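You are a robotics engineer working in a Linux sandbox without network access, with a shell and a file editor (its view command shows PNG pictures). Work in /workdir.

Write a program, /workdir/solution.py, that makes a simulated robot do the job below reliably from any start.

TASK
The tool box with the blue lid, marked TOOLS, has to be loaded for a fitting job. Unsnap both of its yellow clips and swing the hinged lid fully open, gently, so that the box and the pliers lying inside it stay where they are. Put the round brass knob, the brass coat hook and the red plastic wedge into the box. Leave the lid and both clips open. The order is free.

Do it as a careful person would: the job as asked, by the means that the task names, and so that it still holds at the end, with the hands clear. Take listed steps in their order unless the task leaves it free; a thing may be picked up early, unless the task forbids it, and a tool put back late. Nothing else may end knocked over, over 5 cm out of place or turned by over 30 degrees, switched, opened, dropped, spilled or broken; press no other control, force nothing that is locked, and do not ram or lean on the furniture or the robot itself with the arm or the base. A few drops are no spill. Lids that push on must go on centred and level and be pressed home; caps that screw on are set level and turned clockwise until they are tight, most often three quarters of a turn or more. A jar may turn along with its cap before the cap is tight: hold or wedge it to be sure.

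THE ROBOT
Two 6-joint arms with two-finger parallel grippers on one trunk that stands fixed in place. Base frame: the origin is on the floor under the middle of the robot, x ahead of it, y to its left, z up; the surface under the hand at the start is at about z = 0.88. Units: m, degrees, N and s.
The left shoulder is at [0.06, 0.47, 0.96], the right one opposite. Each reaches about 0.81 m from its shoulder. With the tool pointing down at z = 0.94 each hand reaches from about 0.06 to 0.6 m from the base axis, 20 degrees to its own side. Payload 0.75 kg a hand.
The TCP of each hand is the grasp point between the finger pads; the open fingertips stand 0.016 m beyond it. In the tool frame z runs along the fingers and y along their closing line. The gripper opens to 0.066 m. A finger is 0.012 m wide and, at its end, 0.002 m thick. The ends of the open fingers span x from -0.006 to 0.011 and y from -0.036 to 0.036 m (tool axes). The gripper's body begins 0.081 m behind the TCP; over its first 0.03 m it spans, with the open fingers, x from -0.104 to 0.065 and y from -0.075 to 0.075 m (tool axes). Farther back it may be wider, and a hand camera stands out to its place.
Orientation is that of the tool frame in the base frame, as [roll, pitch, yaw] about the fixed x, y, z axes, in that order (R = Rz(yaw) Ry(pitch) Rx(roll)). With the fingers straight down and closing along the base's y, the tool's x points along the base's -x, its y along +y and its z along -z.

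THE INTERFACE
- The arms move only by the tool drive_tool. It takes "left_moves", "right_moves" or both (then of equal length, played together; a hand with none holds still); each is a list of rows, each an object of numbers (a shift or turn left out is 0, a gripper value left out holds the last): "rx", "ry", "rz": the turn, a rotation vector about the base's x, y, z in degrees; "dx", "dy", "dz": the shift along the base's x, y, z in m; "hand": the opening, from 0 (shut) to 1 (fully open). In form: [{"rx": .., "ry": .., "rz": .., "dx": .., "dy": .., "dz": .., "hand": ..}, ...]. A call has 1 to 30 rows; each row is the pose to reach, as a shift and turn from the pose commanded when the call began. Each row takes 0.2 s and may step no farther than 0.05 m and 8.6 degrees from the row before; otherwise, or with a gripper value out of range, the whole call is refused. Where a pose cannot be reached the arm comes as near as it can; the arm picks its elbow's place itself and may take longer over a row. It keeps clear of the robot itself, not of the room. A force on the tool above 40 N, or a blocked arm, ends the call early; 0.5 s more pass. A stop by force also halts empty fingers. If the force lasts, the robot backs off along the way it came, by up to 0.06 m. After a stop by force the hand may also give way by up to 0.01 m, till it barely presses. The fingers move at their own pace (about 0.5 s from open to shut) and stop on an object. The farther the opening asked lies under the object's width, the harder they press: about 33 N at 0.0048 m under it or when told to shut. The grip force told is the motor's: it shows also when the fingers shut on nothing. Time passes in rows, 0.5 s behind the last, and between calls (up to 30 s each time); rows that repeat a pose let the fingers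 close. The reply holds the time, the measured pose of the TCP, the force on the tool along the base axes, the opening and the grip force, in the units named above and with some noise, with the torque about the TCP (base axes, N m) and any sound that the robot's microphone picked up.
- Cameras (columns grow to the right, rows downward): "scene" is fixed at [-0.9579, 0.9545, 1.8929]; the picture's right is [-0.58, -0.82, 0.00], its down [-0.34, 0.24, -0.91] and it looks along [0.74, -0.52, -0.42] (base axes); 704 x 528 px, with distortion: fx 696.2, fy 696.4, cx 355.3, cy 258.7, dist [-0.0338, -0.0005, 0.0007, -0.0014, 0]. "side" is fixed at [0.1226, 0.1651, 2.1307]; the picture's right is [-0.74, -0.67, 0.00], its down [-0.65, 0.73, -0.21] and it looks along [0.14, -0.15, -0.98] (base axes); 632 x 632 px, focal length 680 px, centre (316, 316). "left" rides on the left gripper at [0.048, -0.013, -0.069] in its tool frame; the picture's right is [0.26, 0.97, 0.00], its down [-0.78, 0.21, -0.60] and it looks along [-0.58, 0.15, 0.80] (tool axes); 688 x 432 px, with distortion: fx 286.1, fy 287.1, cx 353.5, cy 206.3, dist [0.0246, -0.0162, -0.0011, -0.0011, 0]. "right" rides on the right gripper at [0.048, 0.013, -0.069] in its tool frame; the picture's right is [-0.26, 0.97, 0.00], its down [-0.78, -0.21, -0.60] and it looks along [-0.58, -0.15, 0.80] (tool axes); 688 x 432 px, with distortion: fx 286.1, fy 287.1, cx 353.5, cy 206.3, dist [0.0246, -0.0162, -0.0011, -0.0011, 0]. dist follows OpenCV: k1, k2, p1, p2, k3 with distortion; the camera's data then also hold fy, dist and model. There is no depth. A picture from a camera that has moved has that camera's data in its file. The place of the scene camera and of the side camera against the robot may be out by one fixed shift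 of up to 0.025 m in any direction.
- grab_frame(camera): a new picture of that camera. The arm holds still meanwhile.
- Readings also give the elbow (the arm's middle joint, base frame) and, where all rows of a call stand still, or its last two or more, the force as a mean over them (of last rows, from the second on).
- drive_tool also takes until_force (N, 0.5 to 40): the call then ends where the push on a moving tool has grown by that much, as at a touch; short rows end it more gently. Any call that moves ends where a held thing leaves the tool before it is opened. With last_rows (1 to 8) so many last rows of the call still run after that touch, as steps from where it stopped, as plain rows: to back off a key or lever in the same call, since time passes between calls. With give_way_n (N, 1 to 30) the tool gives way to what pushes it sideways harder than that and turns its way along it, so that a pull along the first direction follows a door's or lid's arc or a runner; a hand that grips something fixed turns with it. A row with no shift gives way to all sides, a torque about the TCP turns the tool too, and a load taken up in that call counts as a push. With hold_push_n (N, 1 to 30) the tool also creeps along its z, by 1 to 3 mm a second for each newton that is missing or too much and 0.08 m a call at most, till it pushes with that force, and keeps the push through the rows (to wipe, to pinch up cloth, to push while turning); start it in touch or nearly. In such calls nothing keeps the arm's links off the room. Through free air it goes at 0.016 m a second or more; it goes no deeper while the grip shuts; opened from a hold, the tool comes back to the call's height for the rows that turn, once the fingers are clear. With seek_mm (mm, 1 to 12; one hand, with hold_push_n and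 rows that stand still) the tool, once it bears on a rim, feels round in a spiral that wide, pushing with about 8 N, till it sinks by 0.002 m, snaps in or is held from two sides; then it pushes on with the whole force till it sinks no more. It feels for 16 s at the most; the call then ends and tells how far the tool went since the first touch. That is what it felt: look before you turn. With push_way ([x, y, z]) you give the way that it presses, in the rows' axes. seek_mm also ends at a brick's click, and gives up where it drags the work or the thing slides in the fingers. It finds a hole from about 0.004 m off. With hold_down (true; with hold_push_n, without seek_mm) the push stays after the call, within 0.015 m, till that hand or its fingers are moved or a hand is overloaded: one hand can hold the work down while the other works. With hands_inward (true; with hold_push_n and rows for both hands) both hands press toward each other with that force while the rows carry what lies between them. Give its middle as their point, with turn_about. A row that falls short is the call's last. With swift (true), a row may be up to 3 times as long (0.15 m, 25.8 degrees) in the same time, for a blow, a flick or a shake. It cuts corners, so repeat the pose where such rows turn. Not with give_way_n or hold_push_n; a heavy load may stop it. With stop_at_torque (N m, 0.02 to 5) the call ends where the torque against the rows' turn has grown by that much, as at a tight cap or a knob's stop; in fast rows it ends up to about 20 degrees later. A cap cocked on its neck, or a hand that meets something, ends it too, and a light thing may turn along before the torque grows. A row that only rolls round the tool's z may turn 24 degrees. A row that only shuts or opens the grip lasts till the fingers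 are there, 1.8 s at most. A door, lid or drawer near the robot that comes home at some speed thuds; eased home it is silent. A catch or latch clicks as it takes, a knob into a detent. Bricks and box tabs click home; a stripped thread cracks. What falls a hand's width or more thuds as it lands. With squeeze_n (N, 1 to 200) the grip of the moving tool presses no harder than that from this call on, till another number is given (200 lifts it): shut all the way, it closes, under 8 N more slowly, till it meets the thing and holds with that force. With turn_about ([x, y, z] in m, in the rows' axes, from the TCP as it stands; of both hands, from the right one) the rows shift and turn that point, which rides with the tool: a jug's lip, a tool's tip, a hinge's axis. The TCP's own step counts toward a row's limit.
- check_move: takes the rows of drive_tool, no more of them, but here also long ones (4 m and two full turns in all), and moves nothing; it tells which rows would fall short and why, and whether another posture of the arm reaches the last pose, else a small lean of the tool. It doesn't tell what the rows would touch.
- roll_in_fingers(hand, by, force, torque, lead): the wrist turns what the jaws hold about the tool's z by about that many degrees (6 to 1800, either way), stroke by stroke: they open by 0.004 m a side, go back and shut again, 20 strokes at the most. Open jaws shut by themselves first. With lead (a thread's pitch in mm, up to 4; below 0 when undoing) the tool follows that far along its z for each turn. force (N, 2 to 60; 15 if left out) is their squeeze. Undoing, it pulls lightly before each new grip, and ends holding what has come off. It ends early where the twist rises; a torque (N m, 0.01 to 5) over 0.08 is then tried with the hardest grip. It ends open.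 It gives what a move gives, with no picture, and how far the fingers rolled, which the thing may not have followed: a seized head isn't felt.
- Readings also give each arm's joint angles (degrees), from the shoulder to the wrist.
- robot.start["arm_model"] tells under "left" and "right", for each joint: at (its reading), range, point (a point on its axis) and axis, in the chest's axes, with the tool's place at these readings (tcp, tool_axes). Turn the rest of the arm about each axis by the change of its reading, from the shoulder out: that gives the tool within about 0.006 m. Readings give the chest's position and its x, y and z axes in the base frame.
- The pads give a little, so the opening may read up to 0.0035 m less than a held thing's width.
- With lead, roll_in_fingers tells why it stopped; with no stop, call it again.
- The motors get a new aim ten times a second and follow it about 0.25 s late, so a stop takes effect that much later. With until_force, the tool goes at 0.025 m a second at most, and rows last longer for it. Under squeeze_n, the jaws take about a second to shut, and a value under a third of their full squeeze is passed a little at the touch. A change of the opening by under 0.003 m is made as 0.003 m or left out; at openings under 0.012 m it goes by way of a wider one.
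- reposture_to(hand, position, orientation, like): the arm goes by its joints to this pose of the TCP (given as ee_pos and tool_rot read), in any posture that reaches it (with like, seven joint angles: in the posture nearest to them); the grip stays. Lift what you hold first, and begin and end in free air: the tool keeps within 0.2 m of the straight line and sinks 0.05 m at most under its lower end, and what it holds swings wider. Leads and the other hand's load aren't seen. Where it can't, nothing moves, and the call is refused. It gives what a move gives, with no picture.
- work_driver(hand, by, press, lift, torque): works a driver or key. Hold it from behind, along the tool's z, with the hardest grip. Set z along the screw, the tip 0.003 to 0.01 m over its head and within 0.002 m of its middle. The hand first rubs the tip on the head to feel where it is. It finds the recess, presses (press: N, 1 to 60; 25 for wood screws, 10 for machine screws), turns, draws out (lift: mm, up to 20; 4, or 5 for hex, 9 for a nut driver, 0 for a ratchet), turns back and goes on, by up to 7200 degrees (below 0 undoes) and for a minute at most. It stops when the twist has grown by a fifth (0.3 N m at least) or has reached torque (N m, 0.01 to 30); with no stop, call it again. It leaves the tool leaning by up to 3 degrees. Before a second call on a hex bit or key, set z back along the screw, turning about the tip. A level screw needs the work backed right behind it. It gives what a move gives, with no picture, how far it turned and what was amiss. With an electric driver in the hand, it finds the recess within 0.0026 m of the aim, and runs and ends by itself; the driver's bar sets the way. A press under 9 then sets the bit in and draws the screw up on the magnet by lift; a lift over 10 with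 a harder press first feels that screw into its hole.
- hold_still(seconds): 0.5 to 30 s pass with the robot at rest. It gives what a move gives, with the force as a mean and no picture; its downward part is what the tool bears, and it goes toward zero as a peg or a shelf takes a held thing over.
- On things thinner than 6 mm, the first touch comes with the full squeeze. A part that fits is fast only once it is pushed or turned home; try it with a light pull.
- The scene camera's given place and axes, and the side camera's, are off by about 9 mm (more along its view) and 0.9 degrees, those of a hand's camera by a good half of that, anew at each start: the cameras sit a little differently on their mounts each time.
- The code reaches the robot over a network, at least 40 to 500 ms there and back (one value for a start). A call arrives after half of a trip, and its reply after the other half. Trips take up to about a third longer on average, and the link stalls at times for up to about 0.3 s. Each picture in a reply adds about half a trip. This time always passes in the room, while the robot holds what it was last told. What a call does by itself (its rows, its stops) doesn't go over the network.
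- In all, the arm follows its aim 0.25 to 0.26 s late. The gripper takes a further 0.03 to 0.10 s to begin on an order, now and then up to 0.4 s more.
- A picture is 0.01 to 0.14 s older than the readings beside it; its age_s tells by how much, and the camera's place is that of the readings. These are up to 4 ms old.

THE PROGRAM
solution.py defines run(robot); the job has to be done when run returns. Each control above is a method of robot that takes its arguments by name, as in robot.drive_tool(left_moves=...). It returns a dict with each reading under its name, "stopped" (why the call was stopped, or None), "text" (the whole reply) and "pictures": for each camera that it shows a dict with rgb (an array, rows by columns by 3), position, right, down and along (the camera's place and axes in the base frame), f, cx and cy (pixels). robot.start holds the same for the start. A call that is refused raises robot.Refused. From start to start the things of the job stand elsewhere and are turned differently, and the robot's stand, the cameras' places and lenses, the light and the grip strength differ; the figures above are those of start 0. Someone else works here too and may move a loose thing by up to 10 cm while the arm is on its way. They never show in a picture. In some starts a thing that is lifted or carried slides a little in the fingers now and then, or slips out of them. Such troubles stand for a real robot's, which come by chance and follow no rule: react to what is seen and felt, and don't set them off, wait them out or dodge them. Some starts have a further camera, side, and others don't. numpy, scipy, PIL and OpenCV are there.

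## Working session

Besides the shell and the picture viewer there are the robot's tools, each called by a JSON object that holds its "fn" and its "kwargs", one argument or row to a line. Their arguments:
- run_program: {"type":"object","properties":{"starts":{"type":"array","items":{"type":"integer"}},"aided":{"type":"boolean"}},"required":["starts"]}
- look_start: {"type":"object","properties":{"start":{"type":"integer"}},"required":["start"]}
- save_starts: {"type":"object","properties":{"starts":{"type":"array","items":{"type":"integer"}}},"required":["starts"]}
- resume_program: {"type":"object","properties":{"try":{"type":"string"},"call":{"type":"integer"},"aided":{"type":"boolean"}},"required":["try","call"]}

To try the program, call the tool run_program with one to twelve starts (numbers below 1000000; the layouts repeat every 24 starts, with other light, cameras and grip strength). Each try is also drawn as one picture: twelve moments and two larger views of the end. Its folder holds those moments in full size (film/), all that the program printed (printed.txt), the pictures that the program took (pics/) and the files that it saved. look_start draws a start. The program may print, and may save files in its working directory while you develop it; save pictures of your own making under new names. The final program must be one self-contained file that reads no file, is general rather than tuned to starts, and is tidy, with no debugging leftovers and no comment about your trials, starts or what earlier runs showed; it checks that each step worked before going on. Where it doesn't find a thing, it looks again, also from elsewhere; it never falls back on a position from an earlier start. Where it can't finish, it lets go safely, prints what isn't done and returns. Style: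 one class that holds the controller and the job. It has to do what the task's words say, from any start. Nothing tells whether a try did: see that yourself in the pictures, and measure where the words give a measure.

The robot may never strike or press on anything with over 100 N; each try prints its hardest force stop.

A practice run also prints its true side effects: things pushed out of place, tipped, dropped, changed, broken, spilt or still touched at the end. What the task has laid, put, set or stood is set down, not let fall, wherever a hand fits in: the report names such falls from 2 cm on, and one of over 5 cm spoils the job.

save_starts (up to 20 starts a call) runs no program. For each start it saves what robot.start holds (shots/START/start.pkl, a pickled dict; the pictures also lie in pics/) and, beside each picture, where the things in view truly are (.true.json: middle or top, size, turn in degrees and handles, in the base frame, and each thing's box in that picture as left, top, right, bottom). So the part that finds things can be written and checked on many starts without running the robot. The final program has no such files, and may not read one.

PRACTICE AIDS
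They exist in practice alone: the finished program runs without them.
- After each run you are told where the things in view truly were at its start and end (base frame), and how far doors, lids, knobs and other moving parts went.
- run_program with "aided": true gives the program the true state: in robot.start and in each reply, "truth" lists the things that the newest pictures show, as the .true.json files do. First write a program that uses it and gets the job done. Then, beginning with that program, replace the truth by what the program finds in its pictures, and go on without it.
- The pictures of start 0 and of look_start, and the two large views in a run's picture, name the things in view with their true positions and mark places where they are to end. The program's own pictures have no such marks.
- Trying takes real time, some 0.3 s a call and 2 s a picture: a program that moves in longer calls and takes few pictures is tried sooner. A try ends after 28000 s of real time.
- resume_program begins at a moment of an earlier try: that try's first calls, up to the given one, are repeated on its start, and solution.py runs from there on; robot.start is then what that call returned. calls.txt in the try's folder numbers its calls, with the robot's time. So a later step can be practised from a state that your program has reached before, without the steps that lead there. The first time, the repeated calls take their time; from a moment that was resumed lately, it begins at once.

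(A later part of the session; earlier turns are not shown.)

```bash
cd /workdir && wc -l src/*.py && cat src/a_head.py src/a_things.py src/b_arm.py
```

```text
  110 src/a_head.py
   52 src/a_things.py
  247 src/b_arm.py
   97 src/c_cal.py
  245 src/d_see.py
  117 src/e_plan.py
  265 src/f_job.py
    4 src/g_run.py
 1137 total
"""Opens the tool box with the blue lid and sets the knob, the coat hook and the wedge into it.

Lengths are in metres and angles in radians, in the robot's base frame. The box's own frame has
its origin on the bench under its middle, x toward the hinge and y along the hinge.
"""
import contextlib
import itertools

import cv2
import numpy as np
from scipy.sparse.csgraph import dijkstra
from scipy.spatial.transform import Rotation

DEG = np.pi / 180
X, Y, Z = np.eye(3)
HANDS, SIDES = ("left", "right"), {1: "left", -1: "right"}
# The bench's height, its depth from the front edge to the drawers' handles, and how far those stand out.
BENCH, BENCH_DEPTH, HANDLE_DEPTH = 0.88, 0.325, 0.024
LOAD = ("wedge", "coat hook", "knob")
# The last stretch toward a thing, what each finger opens to let go of it, and the opening that lifts the lid.
APPROACH, RELEASE, LID_OPENING = 0.045, 0.006, 0.03
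# A plan's price is counted as handy up to the first of these, and rules it out from the second on.
HANDY, BARRED = 2.5, 100.0

# The arms. A posture is six joint angles, counted the same way round on both arms.
UPPER_ARM = np.array([0.06, 0.0, 0.3])
FOREARM, WRIST_TO_TCP, TIP, FULL_OPENING = 0.3, 0.1997, 0.016, 0.066
WRIST_TO_TOOL, DOWN = np.array([Z, Y, -X]), np.array([-X, Y, -Z])
LOWEST = np.array([-170, -98, 16, -165, 14, -168]) * DEG
HIGHEST = np.array([170, 66, 160, 165, 120, 168]) * DEG
MIRROR = {"left": np.ones(6), "right": np.array([-1, 1, 1, -1, 1, -1])}
REST = np.array([0, -19, 91, 0, 109, 0]) * DEG
SURVEY = np.array([
    [90, -60, 130, -75, 90, -90], [40, -25, 85, -60, 110, -95], [10, -15, 65, -60, 110, -60],
    [-25, -20, 105, -70, 35, -75], [-55, -20, 105, 5, 30, -65], [-65, 0, 85, 55, 80, -95],
    [-60, 0, 50, 15, 95, -60], [-55, -30, 100, 30, 90, 10], [-85, -10, 100, 85, 90, 90]]) * DEG
# What a joint trails its order by: against the way that it turns, and by the arm's weight.
FRICTION = np.array([0.2, 0.65, 0.4, 0.25, 0.05, 0.1]) * DEG
SAG, SAG_BY_REACH = np.array([0, 0, -0.3, 0, 0, 0]) * DEG, np.array([0, -1.6, 0, 0, 0, 0]) * DEG
# Likely size of an arm's errors: six joint zeros, then the shift and turn of its camera's mount.
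ERROR_SPREAD = np.r_[np.array([0.6, 0.6, 0.6, 2.5, 2.5, 2.5]) * DEG, [0.006] * 3, [0.6 * DEG] * 3]
# The gripper as spheres (x, y, z, radius) in the tool frame; a finger's y counts from its pad.
FINGER = np.array([[x, 0.001 + 0.22 * back, TIP - back, 0.001 + 0.22 * back]
                   for back in (0.001, 0.008, 0.016, 0.027, 0.04, 0.058, 0.078) for x in (-0.005, 0.007)])
PALM = np.array([[x, y, -0.096, 0.016] for x in (-0.01, 0.01) for y in np.linspace(-0.06, 0.06, 7)]
                + [[0.046, y, -0.078, 0.019] for y in (-0.014, 0.014)] + [[0.03, 0, -0.098, 0.022]]
                + [[-0.083, y, -0.106, 0.026] for y in (-0.008, 0.008)] + [[-0.05, 0, -0.112, 0.026]]
                + [[0, 0, z, 0.036] for z in (-0.125, -0.15, -0.175)])

# The tool box.
HALF_DEPTH, HALF_LENGTH, HEIGHT, WALL = 0.1, 0.1925, 0.16, 0.005
HINGE = np.array([0.104, 0.0, HEIGHT])
LID_RADIUS, LID_THICKNESS, LID_OPEN = 0.208, 0.016, 100 * DEG
TAB_RADIUS, TAB_STEP = 0.229, 0.009
CLIP_PIVOT, CLIP_OPEN, FIN_FRONT = np.array([-0.116, 0.12, 0.12]), 90 * DEG, -0.139


def unit(vector):
    return vector / np.linalg.norm(vector, axis=-1, keepdims=True)


def turn(axis, angle):
    """Rotation matrices about the x (0), y (1) or z (2) axis."""
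    i, j = (axis + 1) % 3, (axis + 2) % 3
    matrix = np.zeros(np.shape(angle) + (3, 3))
    matrix[..., axis, axis] = 1
    matrix[..., i, i] = matrix[..., j, j] = np.cos(angle)
    matrix[..., j, i], matrix[..., i, j] = np.sin(angle), -np.sin(angle)
    return matrix


def frame(z, x):
    """The axes with z as given and x as near as can be to the given one."""
    z = unit(z)
    y = unit(np.cross(z, x))
    return np.stack([np.cross(y, z), y, z], axis=-1)


def flip(matrix):
    return np.swapaxes(matrix, -1, -2)


def apply(matrix, vector):
    return (matrix @ np.asarray(vector)[..., None])[..., 0]


def grid(*ranges):
    return np.array(list(itertools.product(*ranges)), float)


def block(low, high, origin=np.zeros(3), axes=np.eye(3)):
    """A cuboid (middle, axes, half sizes) from two corners given in some frame."""
    low, high = np.array(low, float), np.array(high, float)
    return origin + axes @ (low + high) / 2, axes, abs(high - low) / 2


def distance_to(blocks, points):
    """The signed distance from each point to the nearest of the cuboids."""
    nearest = np.full(points.shape[:-1], np.inf)
    for middle, axes, half in blocks:
        x, y, z = np.moveaxis(abs((points - middle) @ axes) - half, -1, 0)
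        outside = np.sqrt(np.maximum(x, 0) ** 2 + np.maximum(y, 0) ** 2 + np.maximum(z, 0) ** 2)
        nearest = np.minimum(nearest, outside + np.minimum(np.maximum(np.maximum(x, y), z), 0))
    return nearest


def price(*concerns):
    """Concerns run from 0 (none) to 1 (the most allowed); any beyond that makes the price exceed BARRED."""
    concerns = np.maximum(np.broadcast_arrays(*concerns), 0)
    return (concerns ** 2).sum(0) + BARRED * (concerns.max(0) > 1)


def corners(cuboid, margin=0.0):
    middle, axes, half = cuboid
    return middle + grid(*[(-1, 1)] * 3) * (half + margin) @ axes.T


def lathe(*profile):
    """The convex parts of a round body, from (radius, height) along its axis."""
    rings = [turn(2, np.arange(12) * 30 * DEG) @ [radius, 0, height] for radius, height in profile]
    return [np.vstack(pair) for pair in zip(rings, rings[1:])]


def bent_rod(radius, *bends):
    ball = radius * unit(np.delete(grid(*[(-1, 0, 1)] * 3), 13, axis=0))
    return [np.vstack([a + ball, b + ball]) for a, b in zip(bends, bends[1:])]


def resting(parts, axis=0, degrees=0):
    """The parts turned over and set on the ground."""
    parts = [part @ turn(axis, degrees * DEG).T for part in parts]
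    return [part - Z * np.vstack(parts)[:, 2].min() for part in parts]


# Shapes are lists of convex parts.
LID = [block([-0.204, -0.197, 0.003], [-0.007, 0.197, 0.015]), block([-0.228, -0.039, 0.01], [-0.204, 0.039, 0.015])]
CLIP = [block([-0.004, -0.006, -0.034], [0.005, 0.006, 0.056]), block([-0.02, -0.002, -0.03], [-0.003, 0.002, 0.023]),
        block([-0.003, -0.006, 0.05], [0.013, 0.006, 0.055])]
CUP = lathe((0.04, 0), (0.05, 0.08))
KNOB = lathe((0.0125, 0), (0.0145, 0.004), (0.005, 0.0135), (0.0045, 0.022), (0.0085, 0.025))
HOOK = [corners(block([-0.0265, -0.0255, 0], [0.0315, -0.0225, 0.016]))] + bent_rod(
    0.0045, (0.0075, -0.022, 0.007), (-0.018, -0.003, 0.005), (-0.023, 0.0085, 0.005),
    (-0.018, 0.0145, 0.0045), (0, 0.0155, 0.0045))
WEDGE = [np.array([[x, y, z] for y in (-0.021, 0.021)
                   for x, z in ((-0.045, 0), (-0.045, 0.015), (0.045, 0.002), (0.045, 0))])]
PLIERS = [np.array([[0.02, -0.015, 0], [0.093, 0.015, 0.016]])] + [part for side in (1, -1) for part in bent_rod(
    0.0065, (-0.08, side * 0.021, 0.0065), (-0.03, side * 0.0205, 0.0065), (0.012, side * 0.014, 0.0065))]
# Each thing's colour and the ways it can lie, each with its grasp, which closes along y: x, y and height of
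# the contact, height of the fingertips, width, whether it is round seen from above, and its height there.
THINGS = {
    "wedge": ("red", [(WEDGE, (-0.012, 0, 0.006, 0.0005, 0.042, False, 0.01)),
                      (resting(WEDGE, 0, 90), (-0.02, -0.006, 0.03, 0.02, 0.012, False, 0.042))]),
    "coat hook": ("brass", [(HOOK, (-0.008, -0.003, 0.006, 0.0, 0.045, False, 0.007)),
                            ([part * [1, -1, 1] for part in HOOK], (-0.008, 0.003, 0.006, 0.0, 0.045, False, 0.007)),
                            (resting(HOOK, 0, 94), (-0.012, -0.006, 0.04, 0.022, 0.009, False, 0.045))]),
    "knob": ("brass", [(KNOB, (0, 0, 0.024, 0.012, 0.018, True, 0.024)),
                       (resting(KNOB, 1, 106), (0.004, 0, 0.014, 0.003, 0.03, False, 0.028)),
                       (resting(KNOB, 1, 180), (0, 0, 0.02, 0.008, 0.03, True, 0.024))]),
    "pliers": ("red", [(PLIERS, None)])}
# A colour passes tests on log(red / green) and log(blue / green) against white: weights, threshold, softness.
COLOURS = {"blue": [(-1, 1, 0.35, 0.15)], "red": [(1, 0.5, 0.45, 0.2)],
           "yellow": [(-1.4, -1, 0.45, 0.2), (1, 0, 0.0, 0.05)], "brass": [(-1.4, -1, 0.14, 0.07), (1, 0, -0.03, 0.05)]}

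class ToolBoxJob:
    """The controller and the job. A step that cannot be carried out raises RuntimeError."""

    def __init__(self, robot):
        self.robot = robot
        self.state = robot.start
        self.random = np.random.default_rng(0)
        chest = np.array(self.state["chest position"])
        self.shoulder = {hand: chest + self.state["arm_model"][hand]["point"][1] for hand in HANDS}
        self.error = {hand: np.zeros(12) for hand in HANDS}
        self.aim = {hand: self.motors(hand) for hand in HANDS}
        self.target = dict(self.aim)
        self.lean = {hand: np.zeros(6) for hand in HANDS}
        self.trim = {hand: np.zeros(6) for hand in HANDS}
        self.load = {hand: np.zeros((0, 4)) for hand in HANDS}
        self.white = {}
        self.wall = None
        self.box = None
        self.sightings = []
        self.lid = 0.0
        self.clips = dict.fromkeys(SIDES, 0.0)
        self.cups = []
        self.found = {}
        self.held = None

    # ---------------------------------------------------------------- kinematics

    def forward(self, hand, posture):
        """TCP, tool axes, elbow and wrist for one posture or an array of them."""
        q = np.moveaxis(posture, -1, 0)
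        upper = turn(2, q[0]) @ turn(1, q[1])
        fore = upper @ turn(1, q[2] - np.pi / 2)
        axes = fore @ turn(0, q[3]) @ turn(1, q[4]) @ turn(0, q[5]) @ WRIST_TO_TOOL
        elbow = self.shoulder[hand] + upper @ UPPER_ARM
        wrist = elbow + FOREARM * fore[..., 0]
        return wrist + WRIST_TO_TCP * axes[..., 2], axes, elbow, wrist

    def inverse(self, hand, tcp, axes):
        """The postures for tool poses; for a pose out of reach the arm is left stretched."""
        x, y, z = np.moveaxis(tcp - WRIST_TO_TCP * axes[..., 2] - self.shoulder[hand], -1, 0)
        out, upper = np.hypot(x, y), np.linalg.norm(UPPER_ARM)
        span = np.hypot(out, z)
        bend = np.arccos(np.clip((upper ** 2 + span ** 2 - FOREARM ** 2) / (2 * upper * span), -1, 1))
        swing, lift = np.arctan2(y, x), np.arctan2(out, z) - bend - np.arctan2(UPPER_ARM[0], UPPER_ARM[2])
        elbow = turn(1, lift) @ UPPER_ARM
        pitch = np.arctan2(elbow[..., 2] - z, out - elbow[..., 0])
        m = flip(turn(2, swing) @ turn(1, pitch)) @ axes @ WRIST_TO_TOOL.T
        return np.stack([swing, lift, pitch - lift + np.pi / 2, np.arctan2(m[..., 1, 0], -m[..., 2, 0]),
                         np.arccos(np.clip(m[..., 0, 0], -1, 1)), np.arctan2(m[..., 0, 1], m[..., 0, 2])], -1)

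    @staticmethod
    def slack(posture):
        """How far postures keep from the joint limits and from folding the hand onto the forearm."""
        limits = np.minimum(posture - LOWEST, HIGHEST - posture).min(-1)
        return np.minimum(limits, np.maximum(140 * DEG - abs(posture[..., 5]), 90 * DEG - posture[..., 4]))

    def motors(self, hand):
        axes = Rotation.from_euler("xyz", self.state[hand + "_tool_rot"], degrees=True).as_matrix()
        return self.inverse(hand, np.array(self.state[hand + "_ee_pos"]), axes)

    def posture(self, hand):
        return self.motors(hand) + self.error[hand][:6]

    def pose(self, hand):
        return self.forward(hand, self.posture(hand))[:2]

    def width(self, hand):
        return self.state[hand + "_width"]

    # ---------------------------------------------------------------- room to move

    def box_frame(self, box=None):
        x, y, yaw = self.box if box is None else box
        return np.array([x, y, BENCH]), turn(2, yaw)

    def lid_frame(self, angle, box=None):
        origin, axes = self.box_frame(box)
        return origin + axes @ HINGE, axes @ turn(1, angle)

    def box_blocks(self):
        """The walls, handles, clips and lid of the box."""
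        place, blocks = self.box_frame(), []
        for side in SIDES:
            clip_top = 0.13 if self.clips[side] > 75 * DEG else 0.178
            blocks += [
                block([side * (HALF_DEPTH - WALL), -HALF_LENGTH, 0], [side * HALF_DEPTH, HALF_LENGTH, HEIGHT], *place),
                block([-HALF_DEPTH, side * (HALF_LENGTH - WALL), 0], [HALF_DEPTH, side * HALF_LENGTH, HEIGHT], *place),
                block([-0.055, side * HALF_LENGTH, 0.105], [0.055, side * 0.246, 0.119], *place),
                block([FIN_FRONT, side * 0.085, 0.085], [-HALF_DEPTH, side * 0.178, clip_top], *place)]
        place = self.lid_frame(self.lid)
        return blocks + [block([-LID_RADIUS, -0.196, 0], [0, 0.196, LID_THICKNESS], *place),
                         block([-TAB_RADIUS, -0.04, TAB_STEP], [-LID_RADIUS, 0.04, LID_THICKNESS], *place)]

    def room_blocks(self, without=None):
        """The drawer fronts, the robot's own stand and whatever is on the bench beside the box."""
        blocks = [block([self.wall, -2, 0], [2, 2, 2]), block([-0.3, -0.04, 0], [-0.08, 0.04, 2])]
        blocks += [block([-0.14, -0.09, -0.2], [0.08, 0.09, 0.02], self.shoulder[hand]) for hand in HANDS]
        for x, y in self.cups:
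            blocks += [block([-0.05, -0.029, 0], [0.05, 0.029, 0.08], np.array([x, y, BENCH]), turn(2, angle * DEG))
                       for angle in (0, 60, 120)]
        return blocks + [cuboid for name in self.found if name != without for cuboid in self.thing_blocks(name)]

    def clearance(self, hand, postures, blocks, opening=FULL_OPENING, tips_down=False):
        """The least gap to the blocks and the bench in each posture; tips_down lets the tips touch the bench."""
        finger = FINGER + [0, opening / 2, 0, 0]
        spheres = np.vstack([PALM, finger, finger * [1, -1, 1, 1], self.load[hand]])
        tcp, axes, elbow, wrist = self.forward(hand, postures)
        forearm = wrist[:, None] + (elbow - wrist)[:, None] * np.linspace(0, 1, 7)[:, None]
        centres = np.concatenate([forearm, tcp[:, None] + spheres[:, :3] @ flip(axes)], axis=1)
        radii = np.r_[np.full(7, 0.04), spheres[:, 3]]
        height = (centres[..., 2] - radii - BENCH)[:, :7 + len(PALM) if tips_down else None]
        return np.minimum((distance_to(blocks, centres) - radii).min(1), height.min(1))

    def route(self, hand, goal):
        """Postures that lead from the present one to the goal, well clear of everything."""
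        blocks, start = self.room_blocks() + self.box_blocks(), self.posture(hand)
        ends = np.array([start, goal])
        end_gaps, end_slack = self.clearance(hand, ends, blocks, self.width(hand)), min(self.slack(ends).min(), 0)
        end_tcps, end_axes = self.forward(hand, ends)[:2]

        def free(a, b):
            path = np.linspace(a, b, 3 + int(abs(b - a).max() / (2 * DEG)))
            away = np.linalg.norm(self.forward(hand, path)[0][:, None] - end_tcps, axis=2)
            needed = np.minimum((end_gaps - 0.25 * abs(end_gaps) - 0.002 + 0.2 * away).min(1), 0.035)
            return (self.slack(path).min() >= end_slack - 1e-6
                    and (self.clearance(hand, path, blocks, self.width(hand)) >= needed).all())

        if free(start, goal):
            return [goal]
        shifts = grid((0, -0.04, -0.09), (0,), (0, 0.05, 0.1, 0.16, 0.22))[1:, None]
        raised = self.inverse(hand, end_tcps + shifts, end_axes).reshape(-1, 6)
        # A load is kept over the bench, and low.
        hindmost, ceiling = (end_tcps[:, 0].min() - 0.01, end_tcps[:, 2].max()) if len(self.load[hand]) else (-9, 9)
        for spread in (15 * DEG, 30 * DEG):
            strewn = start + (goal - start) * self.random.random((250, 1)) + self.random.normal(0, spread, (250, 6))
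            nodes = np.vstack([raised, REST, strewn])
            nodes = nodes[self.forward(hand, nodes)[0][:, 0] > hindmost]
            nodes = nodes[(self.slack(nodes) > 0) & (self.clearance(hand, nodes, blocks, self.width(hand)) > 0.02)]
            nodes = np.vstack([ends, nodes[:70]])
            toll = 0.15 + 5 * np.maximum(self.forward(hand, nodes)[0][:, 2] - ceiling, 0)
            cost = toll[:, None] + toll + np.linalg.norm((nodes[:, None] - nodes) * [2, 2, 2, 1, 1, 0.5], axis=2)
            checked = {}
            while True:
                before = dijkstra(cost, indices=1, return_predecessors=True)[1]
                if before[0] < 0:
                    break
                chain = [0]
                while chain[-1] != 1:
                    chain.append(before[chain[-1]])
                for i, j in zip(chain, chain[1:]):
                    if (i, j) not in checked:
                        checked[i, j] = checked[j, i] = free(nodes[i], nodes[j])
                    if not checked[i, j]:
                        cost[i, j] = cost[j, i] = 0
                        break
                else:
                    return list(nodes[chain[1:]])
        raise RuntimeError(f"the {hand} arm has no free way")

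    # ---------------------------------------------------------------- moving

    def borne(self, hand, postures):
        """The motor postures under which the arm, sagging, takes these postures."""
        reach = np.linalg.norm((self.forward(hand, postures)[3] - self.shoulder[hand])[..., :2], axis=-1)
        return postures - self.error[hand][:6] + SAG + reach[..., None] * SAG_BY_REACH

    def orders(self, hand, path):
        """Motor postures that bring the soft, sticky joints along a path, in twenty steps to each leg."""
        legs = zip([self.target[hand], *path], path)
        postures = np.vstack([self.target[hand]] + [np.linspace(a, b, 21)[1:] for a, b in legs])
        leans = [self.lean[hand]]
        for change in np.diff(postures, axis=0):
            leans.append(np.clip(leans[-1] + change / (0.15 * DEG), -1, 1))
        self.target[hand], self.lean[hand] = postures[-1], leans[-1]
        return np.vstack([self.aim[hand], (self.borne(hand, postures) + FRICTION * leans)[1:]])

    def drive(self, paths, opening=None, step=0.035, **stops):
        """Moves one hand or both through postures."""
        orders, effort = {hand: self.orders(hand, path) for hand, path in paths.items()}, 1e-6
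        for hand, motors in orders.items():
            tcp, axes = self.forward(hand, motors)[:2]
            turned = Rotation.from_matrix(axes[1:] @ flip(axes[:-1])).magnitude()
            effort = np.maximum(effort, np.max([np.linalg.norm(np.diff(tcp, axis=0), axis=1) / step, turned / (7 * DEG),
                                                abs(np.diff(motors, axis=0)).max(1) / (9 * DEG)], axis=0))
        clock = np.r_[0, np.cumsum(effort)]
        ticks = np.linspace(0, clock[-1], int(np.ceil(clock[-1])) + 1)[1:]
        grip = {} if opening is None else {"hand": float(np.clip(opening / FULL_OPENING, 0, 1))}
        for part in np.array_split(ticks, int(np.ceil(len(ticks) / 25))):
            moves = {}
            for hand, motors in orders.items():
                rows = np.stack([np.interp(part, clock, joint) for joint in motors.T], axis=1)
                tcp, axes = self.forward(hand, np.vstack([self.aim[hand], rows]))[:2]
                values = np.c_[tcp - tcp[0], Rotation.from_matrix(axes @ axes[0].T).as_rotvec(degrees=True)][1:]
                moves[hand + "_moves"] = [dict(zip(("dx", "dy", "dz", "rx", "ry", "rz"), row), **grip)
                                          for row in values.tolist()]
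                self.aim[hand] = rows[-1]
            try:
                self.state = self.robot.drive_tool(**moves, **stops)
                trouble = self.state["stopped"]
            except self.robot.Refused as refusal:
                trouble = f"refused: {refusal}"
            if trouble:
                for hand in paths:
                    self.target[hand], self.trim[hand] = self.posture(hand), np.zeros(6)
                    self.aim[hand], self.lean[hand] = self.borne(hand, self.target[hand]), np.zeros(6)
                raise RuntimeError(f"a move was {trouble}")

    def grip(self, hand, opening):
        self.drive({hand: [self.target[hand]]}, opening)
        return self.width(hand)

    def park(self, hand):
        if abs(self.target[hand] - REST).max() > 1 * DEG:
            self.drive({hand: self.route(hand, REST)})

    def travel(self, hand, goal):
        """Moves a hand through free air, with the other one out of its way."""
        self.park(HANDS[hand == "left"])
        self.trim[hand] = np.zeros(6)
        self.drive({hand: self.route(hand, goal)})

    def settle(self, hand, tcp, axes, within=0.0015):
        """Takes up what the soft joints have left between the tool and a pose in free air."""
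        goal = self.inverse(hand, tcp, axes)
        for _ in range(3):
            if np.linalg.norm(self.pose(hand)[0] - tcp) < within:
                break
            self.trim[hand] = np.clip(self.target[hand] - self.posture(hand), -2.5 * DEG, 2.5 * DEG)
            self.drive({hand: [goal + self.trim[hand]]})

    def slide(self, hand, tcp, axes, step=0.012, **stops):
        """Moves the tool along a straight line."""
        start, start_axes = self.forward(hand, self.target[hand] - self.trim[hand])[:2]
        share = np.linspace(0, 1, 7)[1:, None]
        between = Rotation.from_rotvec(share * Rotation.from_matrix(axes @ start_axes.T).as_rotvec()).as_matrix()
        path = self.inverse(hand, start + share * (tcp - start), between @ start_axes)
        self.drive({hand: path + self.trim[hand]}, step=step, **stops)

    def back_off(self, hand):
        """Draws the tool back along itself, as far as that gains it room."""
        tcp, axes = self.pose(hand)
        path = self.inverse(hand, tcp - np.linspace(0, 0.2, 11)[:, None] * axes[:, 2], axes)
        path = path[:max(1, np.cumprod(self.slack(path) > 0).sum())]
        gaps = self.clearance(hand, path, self.room_blocks() + self.box_blocks(), self.width(hand))
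        self.trim[hand] = np.zeros(6)
        self.drive({hand: path[:np.minimum(gaps, 0.025).argmax() + 1]}, step=0.015)
```

```bash
cd /workdir && cat src/f_job.py src/g_run.py
```

```text
    # ---------------------------------------------------------------- the box

    def view_clip(self, side, distance):
        origin, axes = self.box_frame()
        return self.look(origin + axes @ [-0.135, side * 0.11, 0.145], axes @ [0.7, 0, -1], distance, [SIDES[side]])

    def inspect_clip(self, side):
        """Looks at a clip, notes its angle and corrects the place of the box."""
        for distance in (0.15, 0.15, 0.25):
            view = self.view_clip(side, distance)
            if view and self.find_box([view], side):
                return
        raise RuntimeError("a clip could not be seen")

    def open_clip(self, side):
        """Takes a clip by its fin and turns it until its bar is off the lid."""
        hand = SIDES[side]
        self.inspect_clip(side)
        for _ in range(3):
            if self.clips[side] > CLIP_OPEN - 10 * DEG:
                return
            origin, axes = self.box_frame()
            tcp, back = origin + axes @ [FIN_FRONT - 0.006, side * CLIP_PIVOT[1], CLIP_PIVOT[2]], -axes[:, 0]
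            start = self.clips[side] if self.clips[side] > 8 * DEG else 0
            tools = axes @ turn(0, -side * np.linspace(start, CLIP_OPEN + 10 * DEG, 11)) @ frame(X, Z)
            self.travel(hand, self.inverse(hand, tcp + APPROACH * back, tools[0]))
            self.grip(hand, 0.035)
            for gap in (APPROACH, 0.012):
                self.slide(hand, tcp + gap * back, tools[0])
                self.settle(hand, tcp + gap * back, tools[0])
            for _ in range(3):
                self.slide(hand, tcp, tools[0])
                width = self.grip(hand, 0)
                if 0.002 < width < 0.011:
                    self.drive({hand: self.inverse(hand, tcp, tools[1:]) + self.trim[hand]})
                    self.clips[side], tools = CLIP_OPEN, tools[::-1]
                    break
                self.grip(hand, 0.035)
                tcp = tcp + 0.006 * (back if width > 0.01 else -back)
            self.grip(hand, 0.035)
            self.slide(hand, tcp + 0.06 * back, tools[0])
            self.grip(hand, FULL_OPENING)
            self.inspect_clip(side)
        if self.clips[side] <= CLIP_OPEN - 10 * DEG:
            raise RuntimeError(f"the {hand} clip did not open")

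    def inspect_lid(self, hand):
        for distance in (0.2, 0.2, 0.3):
            origin, axes = self.box_frame()
            view = self.look(origin + axes @ [0, 0, 0.24], axes @ [1, 0, -0.5], distance, [hand])
            maps = self.evidence([view] if view else [], "blue")
            angle = self.best_angle(maps, self.lid_parts)
            if self.agreement(maps, self.lid_parts(angle), 5000) > 0.6:
                self.lid = min(angle, LID_OPEN)
                return
        raise RuntimeError("the lid could not be seen")

    def inspect_box(self):
        """Finds the open box anew, as it may have been pushed; what lies in it has gone along."""
        before, contents = self.box, {name: found for name, found in self.found.items() if self.in_box(found[1])}
        for distance in (0.15, 0.2, 0.25):
            views = [view for side in SIDES if (view := self.view_clip(side, distance))]
            if self.find_box(views):
                for name, (rest, place) in contents.items():
                    self.found[name] = rest, self.box + turn(2, self.box[2] - before[2]) @ (place - before)
                return
        raise RuntimeError("the box could not be seen")

    def lifting_pose(self, angle, tool, gap=None):
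        """The TCP with which the upper fingertip bears under the lid's tab; a gap keeps it off the tab."""
        radius = 0.2165 + 0.006 * np.clip((angle / DEG - 55) / 20, 0, 1)
        depth = min(TAB_STEP, LID_OPENING * np.cos(angle)) if gap is None else -gap
        origin, axes = self.lid_frame(angle)
        return origin + axes @ [-radius, 0, depth] - TIP * tool[:, 2] - (LID_OPENING / 2 + 0.001) * Z

    def open_lid(self):
        """Raises the lid on a fingertip and eases it back against its stop, or the drawers if they come first."""
        self.box = np.mean(self.sightings, axis=0)
        hand, (hinge, axes) = "left" if self.box[1] > 0 else "right", self.lid_frame(0)
        room = np.arcsin(np.clip((self.wall - hinge[0] - LID_THICKNESS) / TAB_RADIUS, -1, 1))
        top = min(LID_OPEN + 1.5 * DEG, 91.2 * DEG + room)
        if self.lid:
            self.inspect_lid(hand)
        start = min(self.lid, top - 12 * DEG) if self.lid > 6 * DEG else 0
        tool, back = axes @ frame(X, Y if hand == "left" else -Y), -axes[:, 0]
        tcp = self.lifting_pose(start, tool, gap=0.005)
        self.travel(hand, self.inverse(hand, tcp + APPROACH * back, tool))
        self.grip(hand, LID_OPENING)
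        for gap in (APPROACH, 0):
            self.slide(hand, tcp + gap * back, tool)
            self.settle(hand, tcp + gap * back, tool)
        angles = np.r_[np.arange(start + 5 * DEG, top - 12 * DEG, 6 * DEG), top - 10 * DEG]
        self.trim[hand], self.lid = np.zeros(6), top
        self.drive({hand: [self.inverse(hand, self.lifting_pose(angle, tool), tool) for angle in angles]}, step=0.012)
        with contextlib.suppress(RuntimeError):
            self.slide(hand, self.lifting_pose(top, tool), tool, step=0.002, until_force=12)
        self.slide(hand, self.pose(hand)[0] + 0.06 * back + 0.005 * Z, tool)
        self.grip(hand, FULL_OPENING)
        self.inspect_lid(hand)
        if self.lid < top - 10 * DEG:
            raise RuntimeError("the lid is not fully open")

    # ---------------------------------------------------------------- the things

    def hold_pose(self, name, hold, back=0.0):
        origin, axes = self.thing_frame(self.found[name][1])
        return origin + axes @ (hold["tcp"] - back * hold["axes"][:, 2]), axes @ hold["axes"]

    def take(self, name, hold):
        """Comes down on a thing, watching it, and grasps it or presses on it."""
        hand = hold["hand"]
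        self.travel(hand, self.inverse(hand, *self.hold_pose(name, hold, APPROACH)))
        for back in (APPROACH, 0.018):
            self.slide(hand, *self.hold_pose(name, hold, back))
            self.settle(hand, *self.hold_pose(name, hold, back))
            if not self.track(hand, name):
                raise RuntimeError(f"the {name} is no longer where it was")
            if not hold["width"]:
                self.grip(hand, 0)
                self.slide(hand, *self.hold_pose(name, hold), step=0.008)
                return
        self.slide(hand, *self.hold_pose(name, hold), step=0.006)
        if abs(self.grip(hand, 0) - hold["width"]) > 0.006:
            raise RuntimeError(f"the {name} was not grasped well")
        self.held = name, hold
        self.load[hand] = np.c_[hold["load"], np.full(len(hold["load"]), 0.001)]

    def check_grasp(self):
        name, hold = self.held
        if self.width(hold["hand"]) < 0.003:
            raise RuntimeError(f"the {name} slipped from the fingers")

    def release(self, name, hold):
        """Opens the fingers just enough, and notes where the thing then lies."""
        hand = hold["hand"]
        tcp, tool = self.pose(hand)
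        axes = tool @ hold["axes"].T
        place = np.r_[(tcp - axes @ hold["tcp"])[:2], np.arctan2(axes[1, 0], axes[0, 0])]
        self.found[name] = self.found[name][0], place
        self.held, self.load[hand] = None, np.zeros((0, 4))
        self.grip(hand, self.width(hand) + 2 * RELEASE)

    def shift(self, name, plan):
        """Moves a thing over the bench, just clear of it or drawn along under the fingertips."""
        hold, hand = plan["hold"], plan["hold"]["hand"]
        self.take(name, hold)
        tcps = plan["tcps"] + self.hold_pose(name, hold)[0] - plan["tcps"][0] + Z * (0.012 if hold["width"] else -0.006)
        self.drive({hand: self.inverse(hand, tcps, plan["axes"])[:-1] + self.trim[hand]}, step=0.01)
        if hold["width"]:
            self.slide(hand, tcps[-2] - 0.011 * Z, plan["axes"][-1], step=0.005)
        self.release(name, hold)
        self.slide(hand, plan["tcps"][-1], plan["axes"][-1])
        self.grip(hand, FULL_OPENING)

    def put_in(self, name, plan):
        """Carries a thing into the box and sets it down; tells whether it is then seen to lie there."""
        hold, hand, tcps, tools = plan["hold"], plan["hold"]["hand"], plan["tcps"], plan["axes"]
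        path = self.inverse(hand, tcps, tools)
        self.take(name, hold)
        self.slide(hand, *self.hold_pose(name, hold, APPROACH))
        self.check_grasp()
        self.travel(hand, path[-1])
        self.settle(hand, tcps[-1], tools[-1], within=0.003)
        self.check_grasp()
        self.drive({hand: path[-2:0:-1] + self.trim[hand]}, step=0.015)
        near = tcps[0] + 0.3 * (tcps[1] - tcps[0])
        self.slide(hand, near, tools[0])
        with contextlib.suppress(RuntimeError):
            self.settle(hand, near, tools[0], within=0.003)
            self.slide(hand, tcps[0], tools[0], step=0.005)
        if self.pose(hand)[0][2] > near[2]:
            raise RuntimeError(f"the {name} could not be lowered onto the floor of the box")
        self.release(name, hold)
        self.drive({hand: path[1:] + self.trim[hand]}, step=0.015)
        self.grip(hand, FULL_OPENING)
        return self.track(hand, name)

    def let_go(self):
        """After a failed step: sets down what is still held, where it was taken, and gets the hands clear."""
        if self.held:
            name, hold = self.held
            hand = hold["hand"]
            if self.width(hand) > 0.003:
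                self.back_off(hand)
                self.travel(hand, self.inverse(hand, *self.hold_pose(name, hold, APPROACH)))
                self.slide(hand, *self.hold_pose(name, hold, 0.002), step=0.008)
            self.release(name, hold)
        for hand in HANDS:
            if abs(self.target[hand] - REST).max() > 1 * DEG:
                self.grip(hand, self.width(hand) + 2 * RELEASE)
                self.back_off(hand)
                self.grip(hand, FULL_OPENING)

    def stow(self, name):
        """Gets a thing into the box; one that lies awkwardly is first shifted on the bench."""
        shifts = 0
        for _ in range(9):
            self.locate(name)
            if self.in_box(self.found[name][1]):
                return
            plans = [self.landing(name, self.holds(hand, name)) for hand in 2 * HANDS]
            plan = min(plans, key=lambda plan: plan["price"])
            detour = self.shifting(name) if plan["price"] > HANDY and shifts < 4 else plan
            try:
                if detour["price"] < min(plan["price"] - 0.5, BARRED):
                    shifts += 1
                    self.shift(name, detour)
                elif plan["price"] < BARRED and self.put_in(name, plan):
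                    return
            except RuntimeError as trouble:
                print(f"Trying again, as {trouble}.")
                self.let_go()
                self.inspect_box()
        raise RuntimeError(f"the {name} could not be set down in it")

    # ---------------------------------------------------------------- the job

    def get_bearings(self):
        """Calibrates the arms, and finds the box and what stands and lies round it."""
        for scatter in (0, 3 * DEG, 3 * DEG):
            views = self.survey(scatter)
            if self.calibrate(views):
                self.balance(views)
                if self.find_box(views):
                    break
        else:
            raise RuntimeError("the tool box was not found")
        self.find_cups(views)
        for name in LOAD:
            if name not in self.found:
                self.attempt(f"the {name}", self.locate, name,
                             self.peaks(self.thing_evidence(views, name), BENCH + 0.008, 0.04, 3))

    def attempt(self, what, step, *arguments):
        """Tries a step up to three times, getting the hands clear after each failure; tells whether it worked."""
        for failures in range(4):
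            try:
                if failures or self.held:
                    self.let_go()
                if failures < 3:
                    step(*arguments)
                    return True
            except Exception as trouble:
                print(f"Trouble with {what}: {trouble}.")
        return False

    def run(self):
        undone = ["the left clip", "the right clip", "the lid", *(f"the {name}" for name in LOAD)]

        def do(what, step, *arguments):
            if self.attempt(what, step, *arguments):
                undone.remove(what)
            return what not in undone

        if (self.attempt("the first look", self.get_bearings)
                and do("the left clip", self.open_clip, 1) and do("the right clip", self.open_clip, -1)
                and do("the lid", self.open_lid) and self.attempt("the pliers", self.locate, "pliers", [self.box[:2]])):
            # What lies on the side that the box stands away from goes first, while there is a choice of spots.
            sides = {name: (place[1] - self.box[1]) * self.box[1] for name, (_, place) in self.found.items()}
            for name in sorted(LOAD, key=lambda name: sides.get(name, 1) > 0):
                do(f"the {name}", self.stow, name)
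        for hand in HANDS:
            self.attempt(f"the {hand} arm", self.park, hand)
        print(f"Not done: {', '.join(undone)}." if undone else "The box is open and loaded.")


def run(robot):
    ToolBoxJob(robot).run()
```

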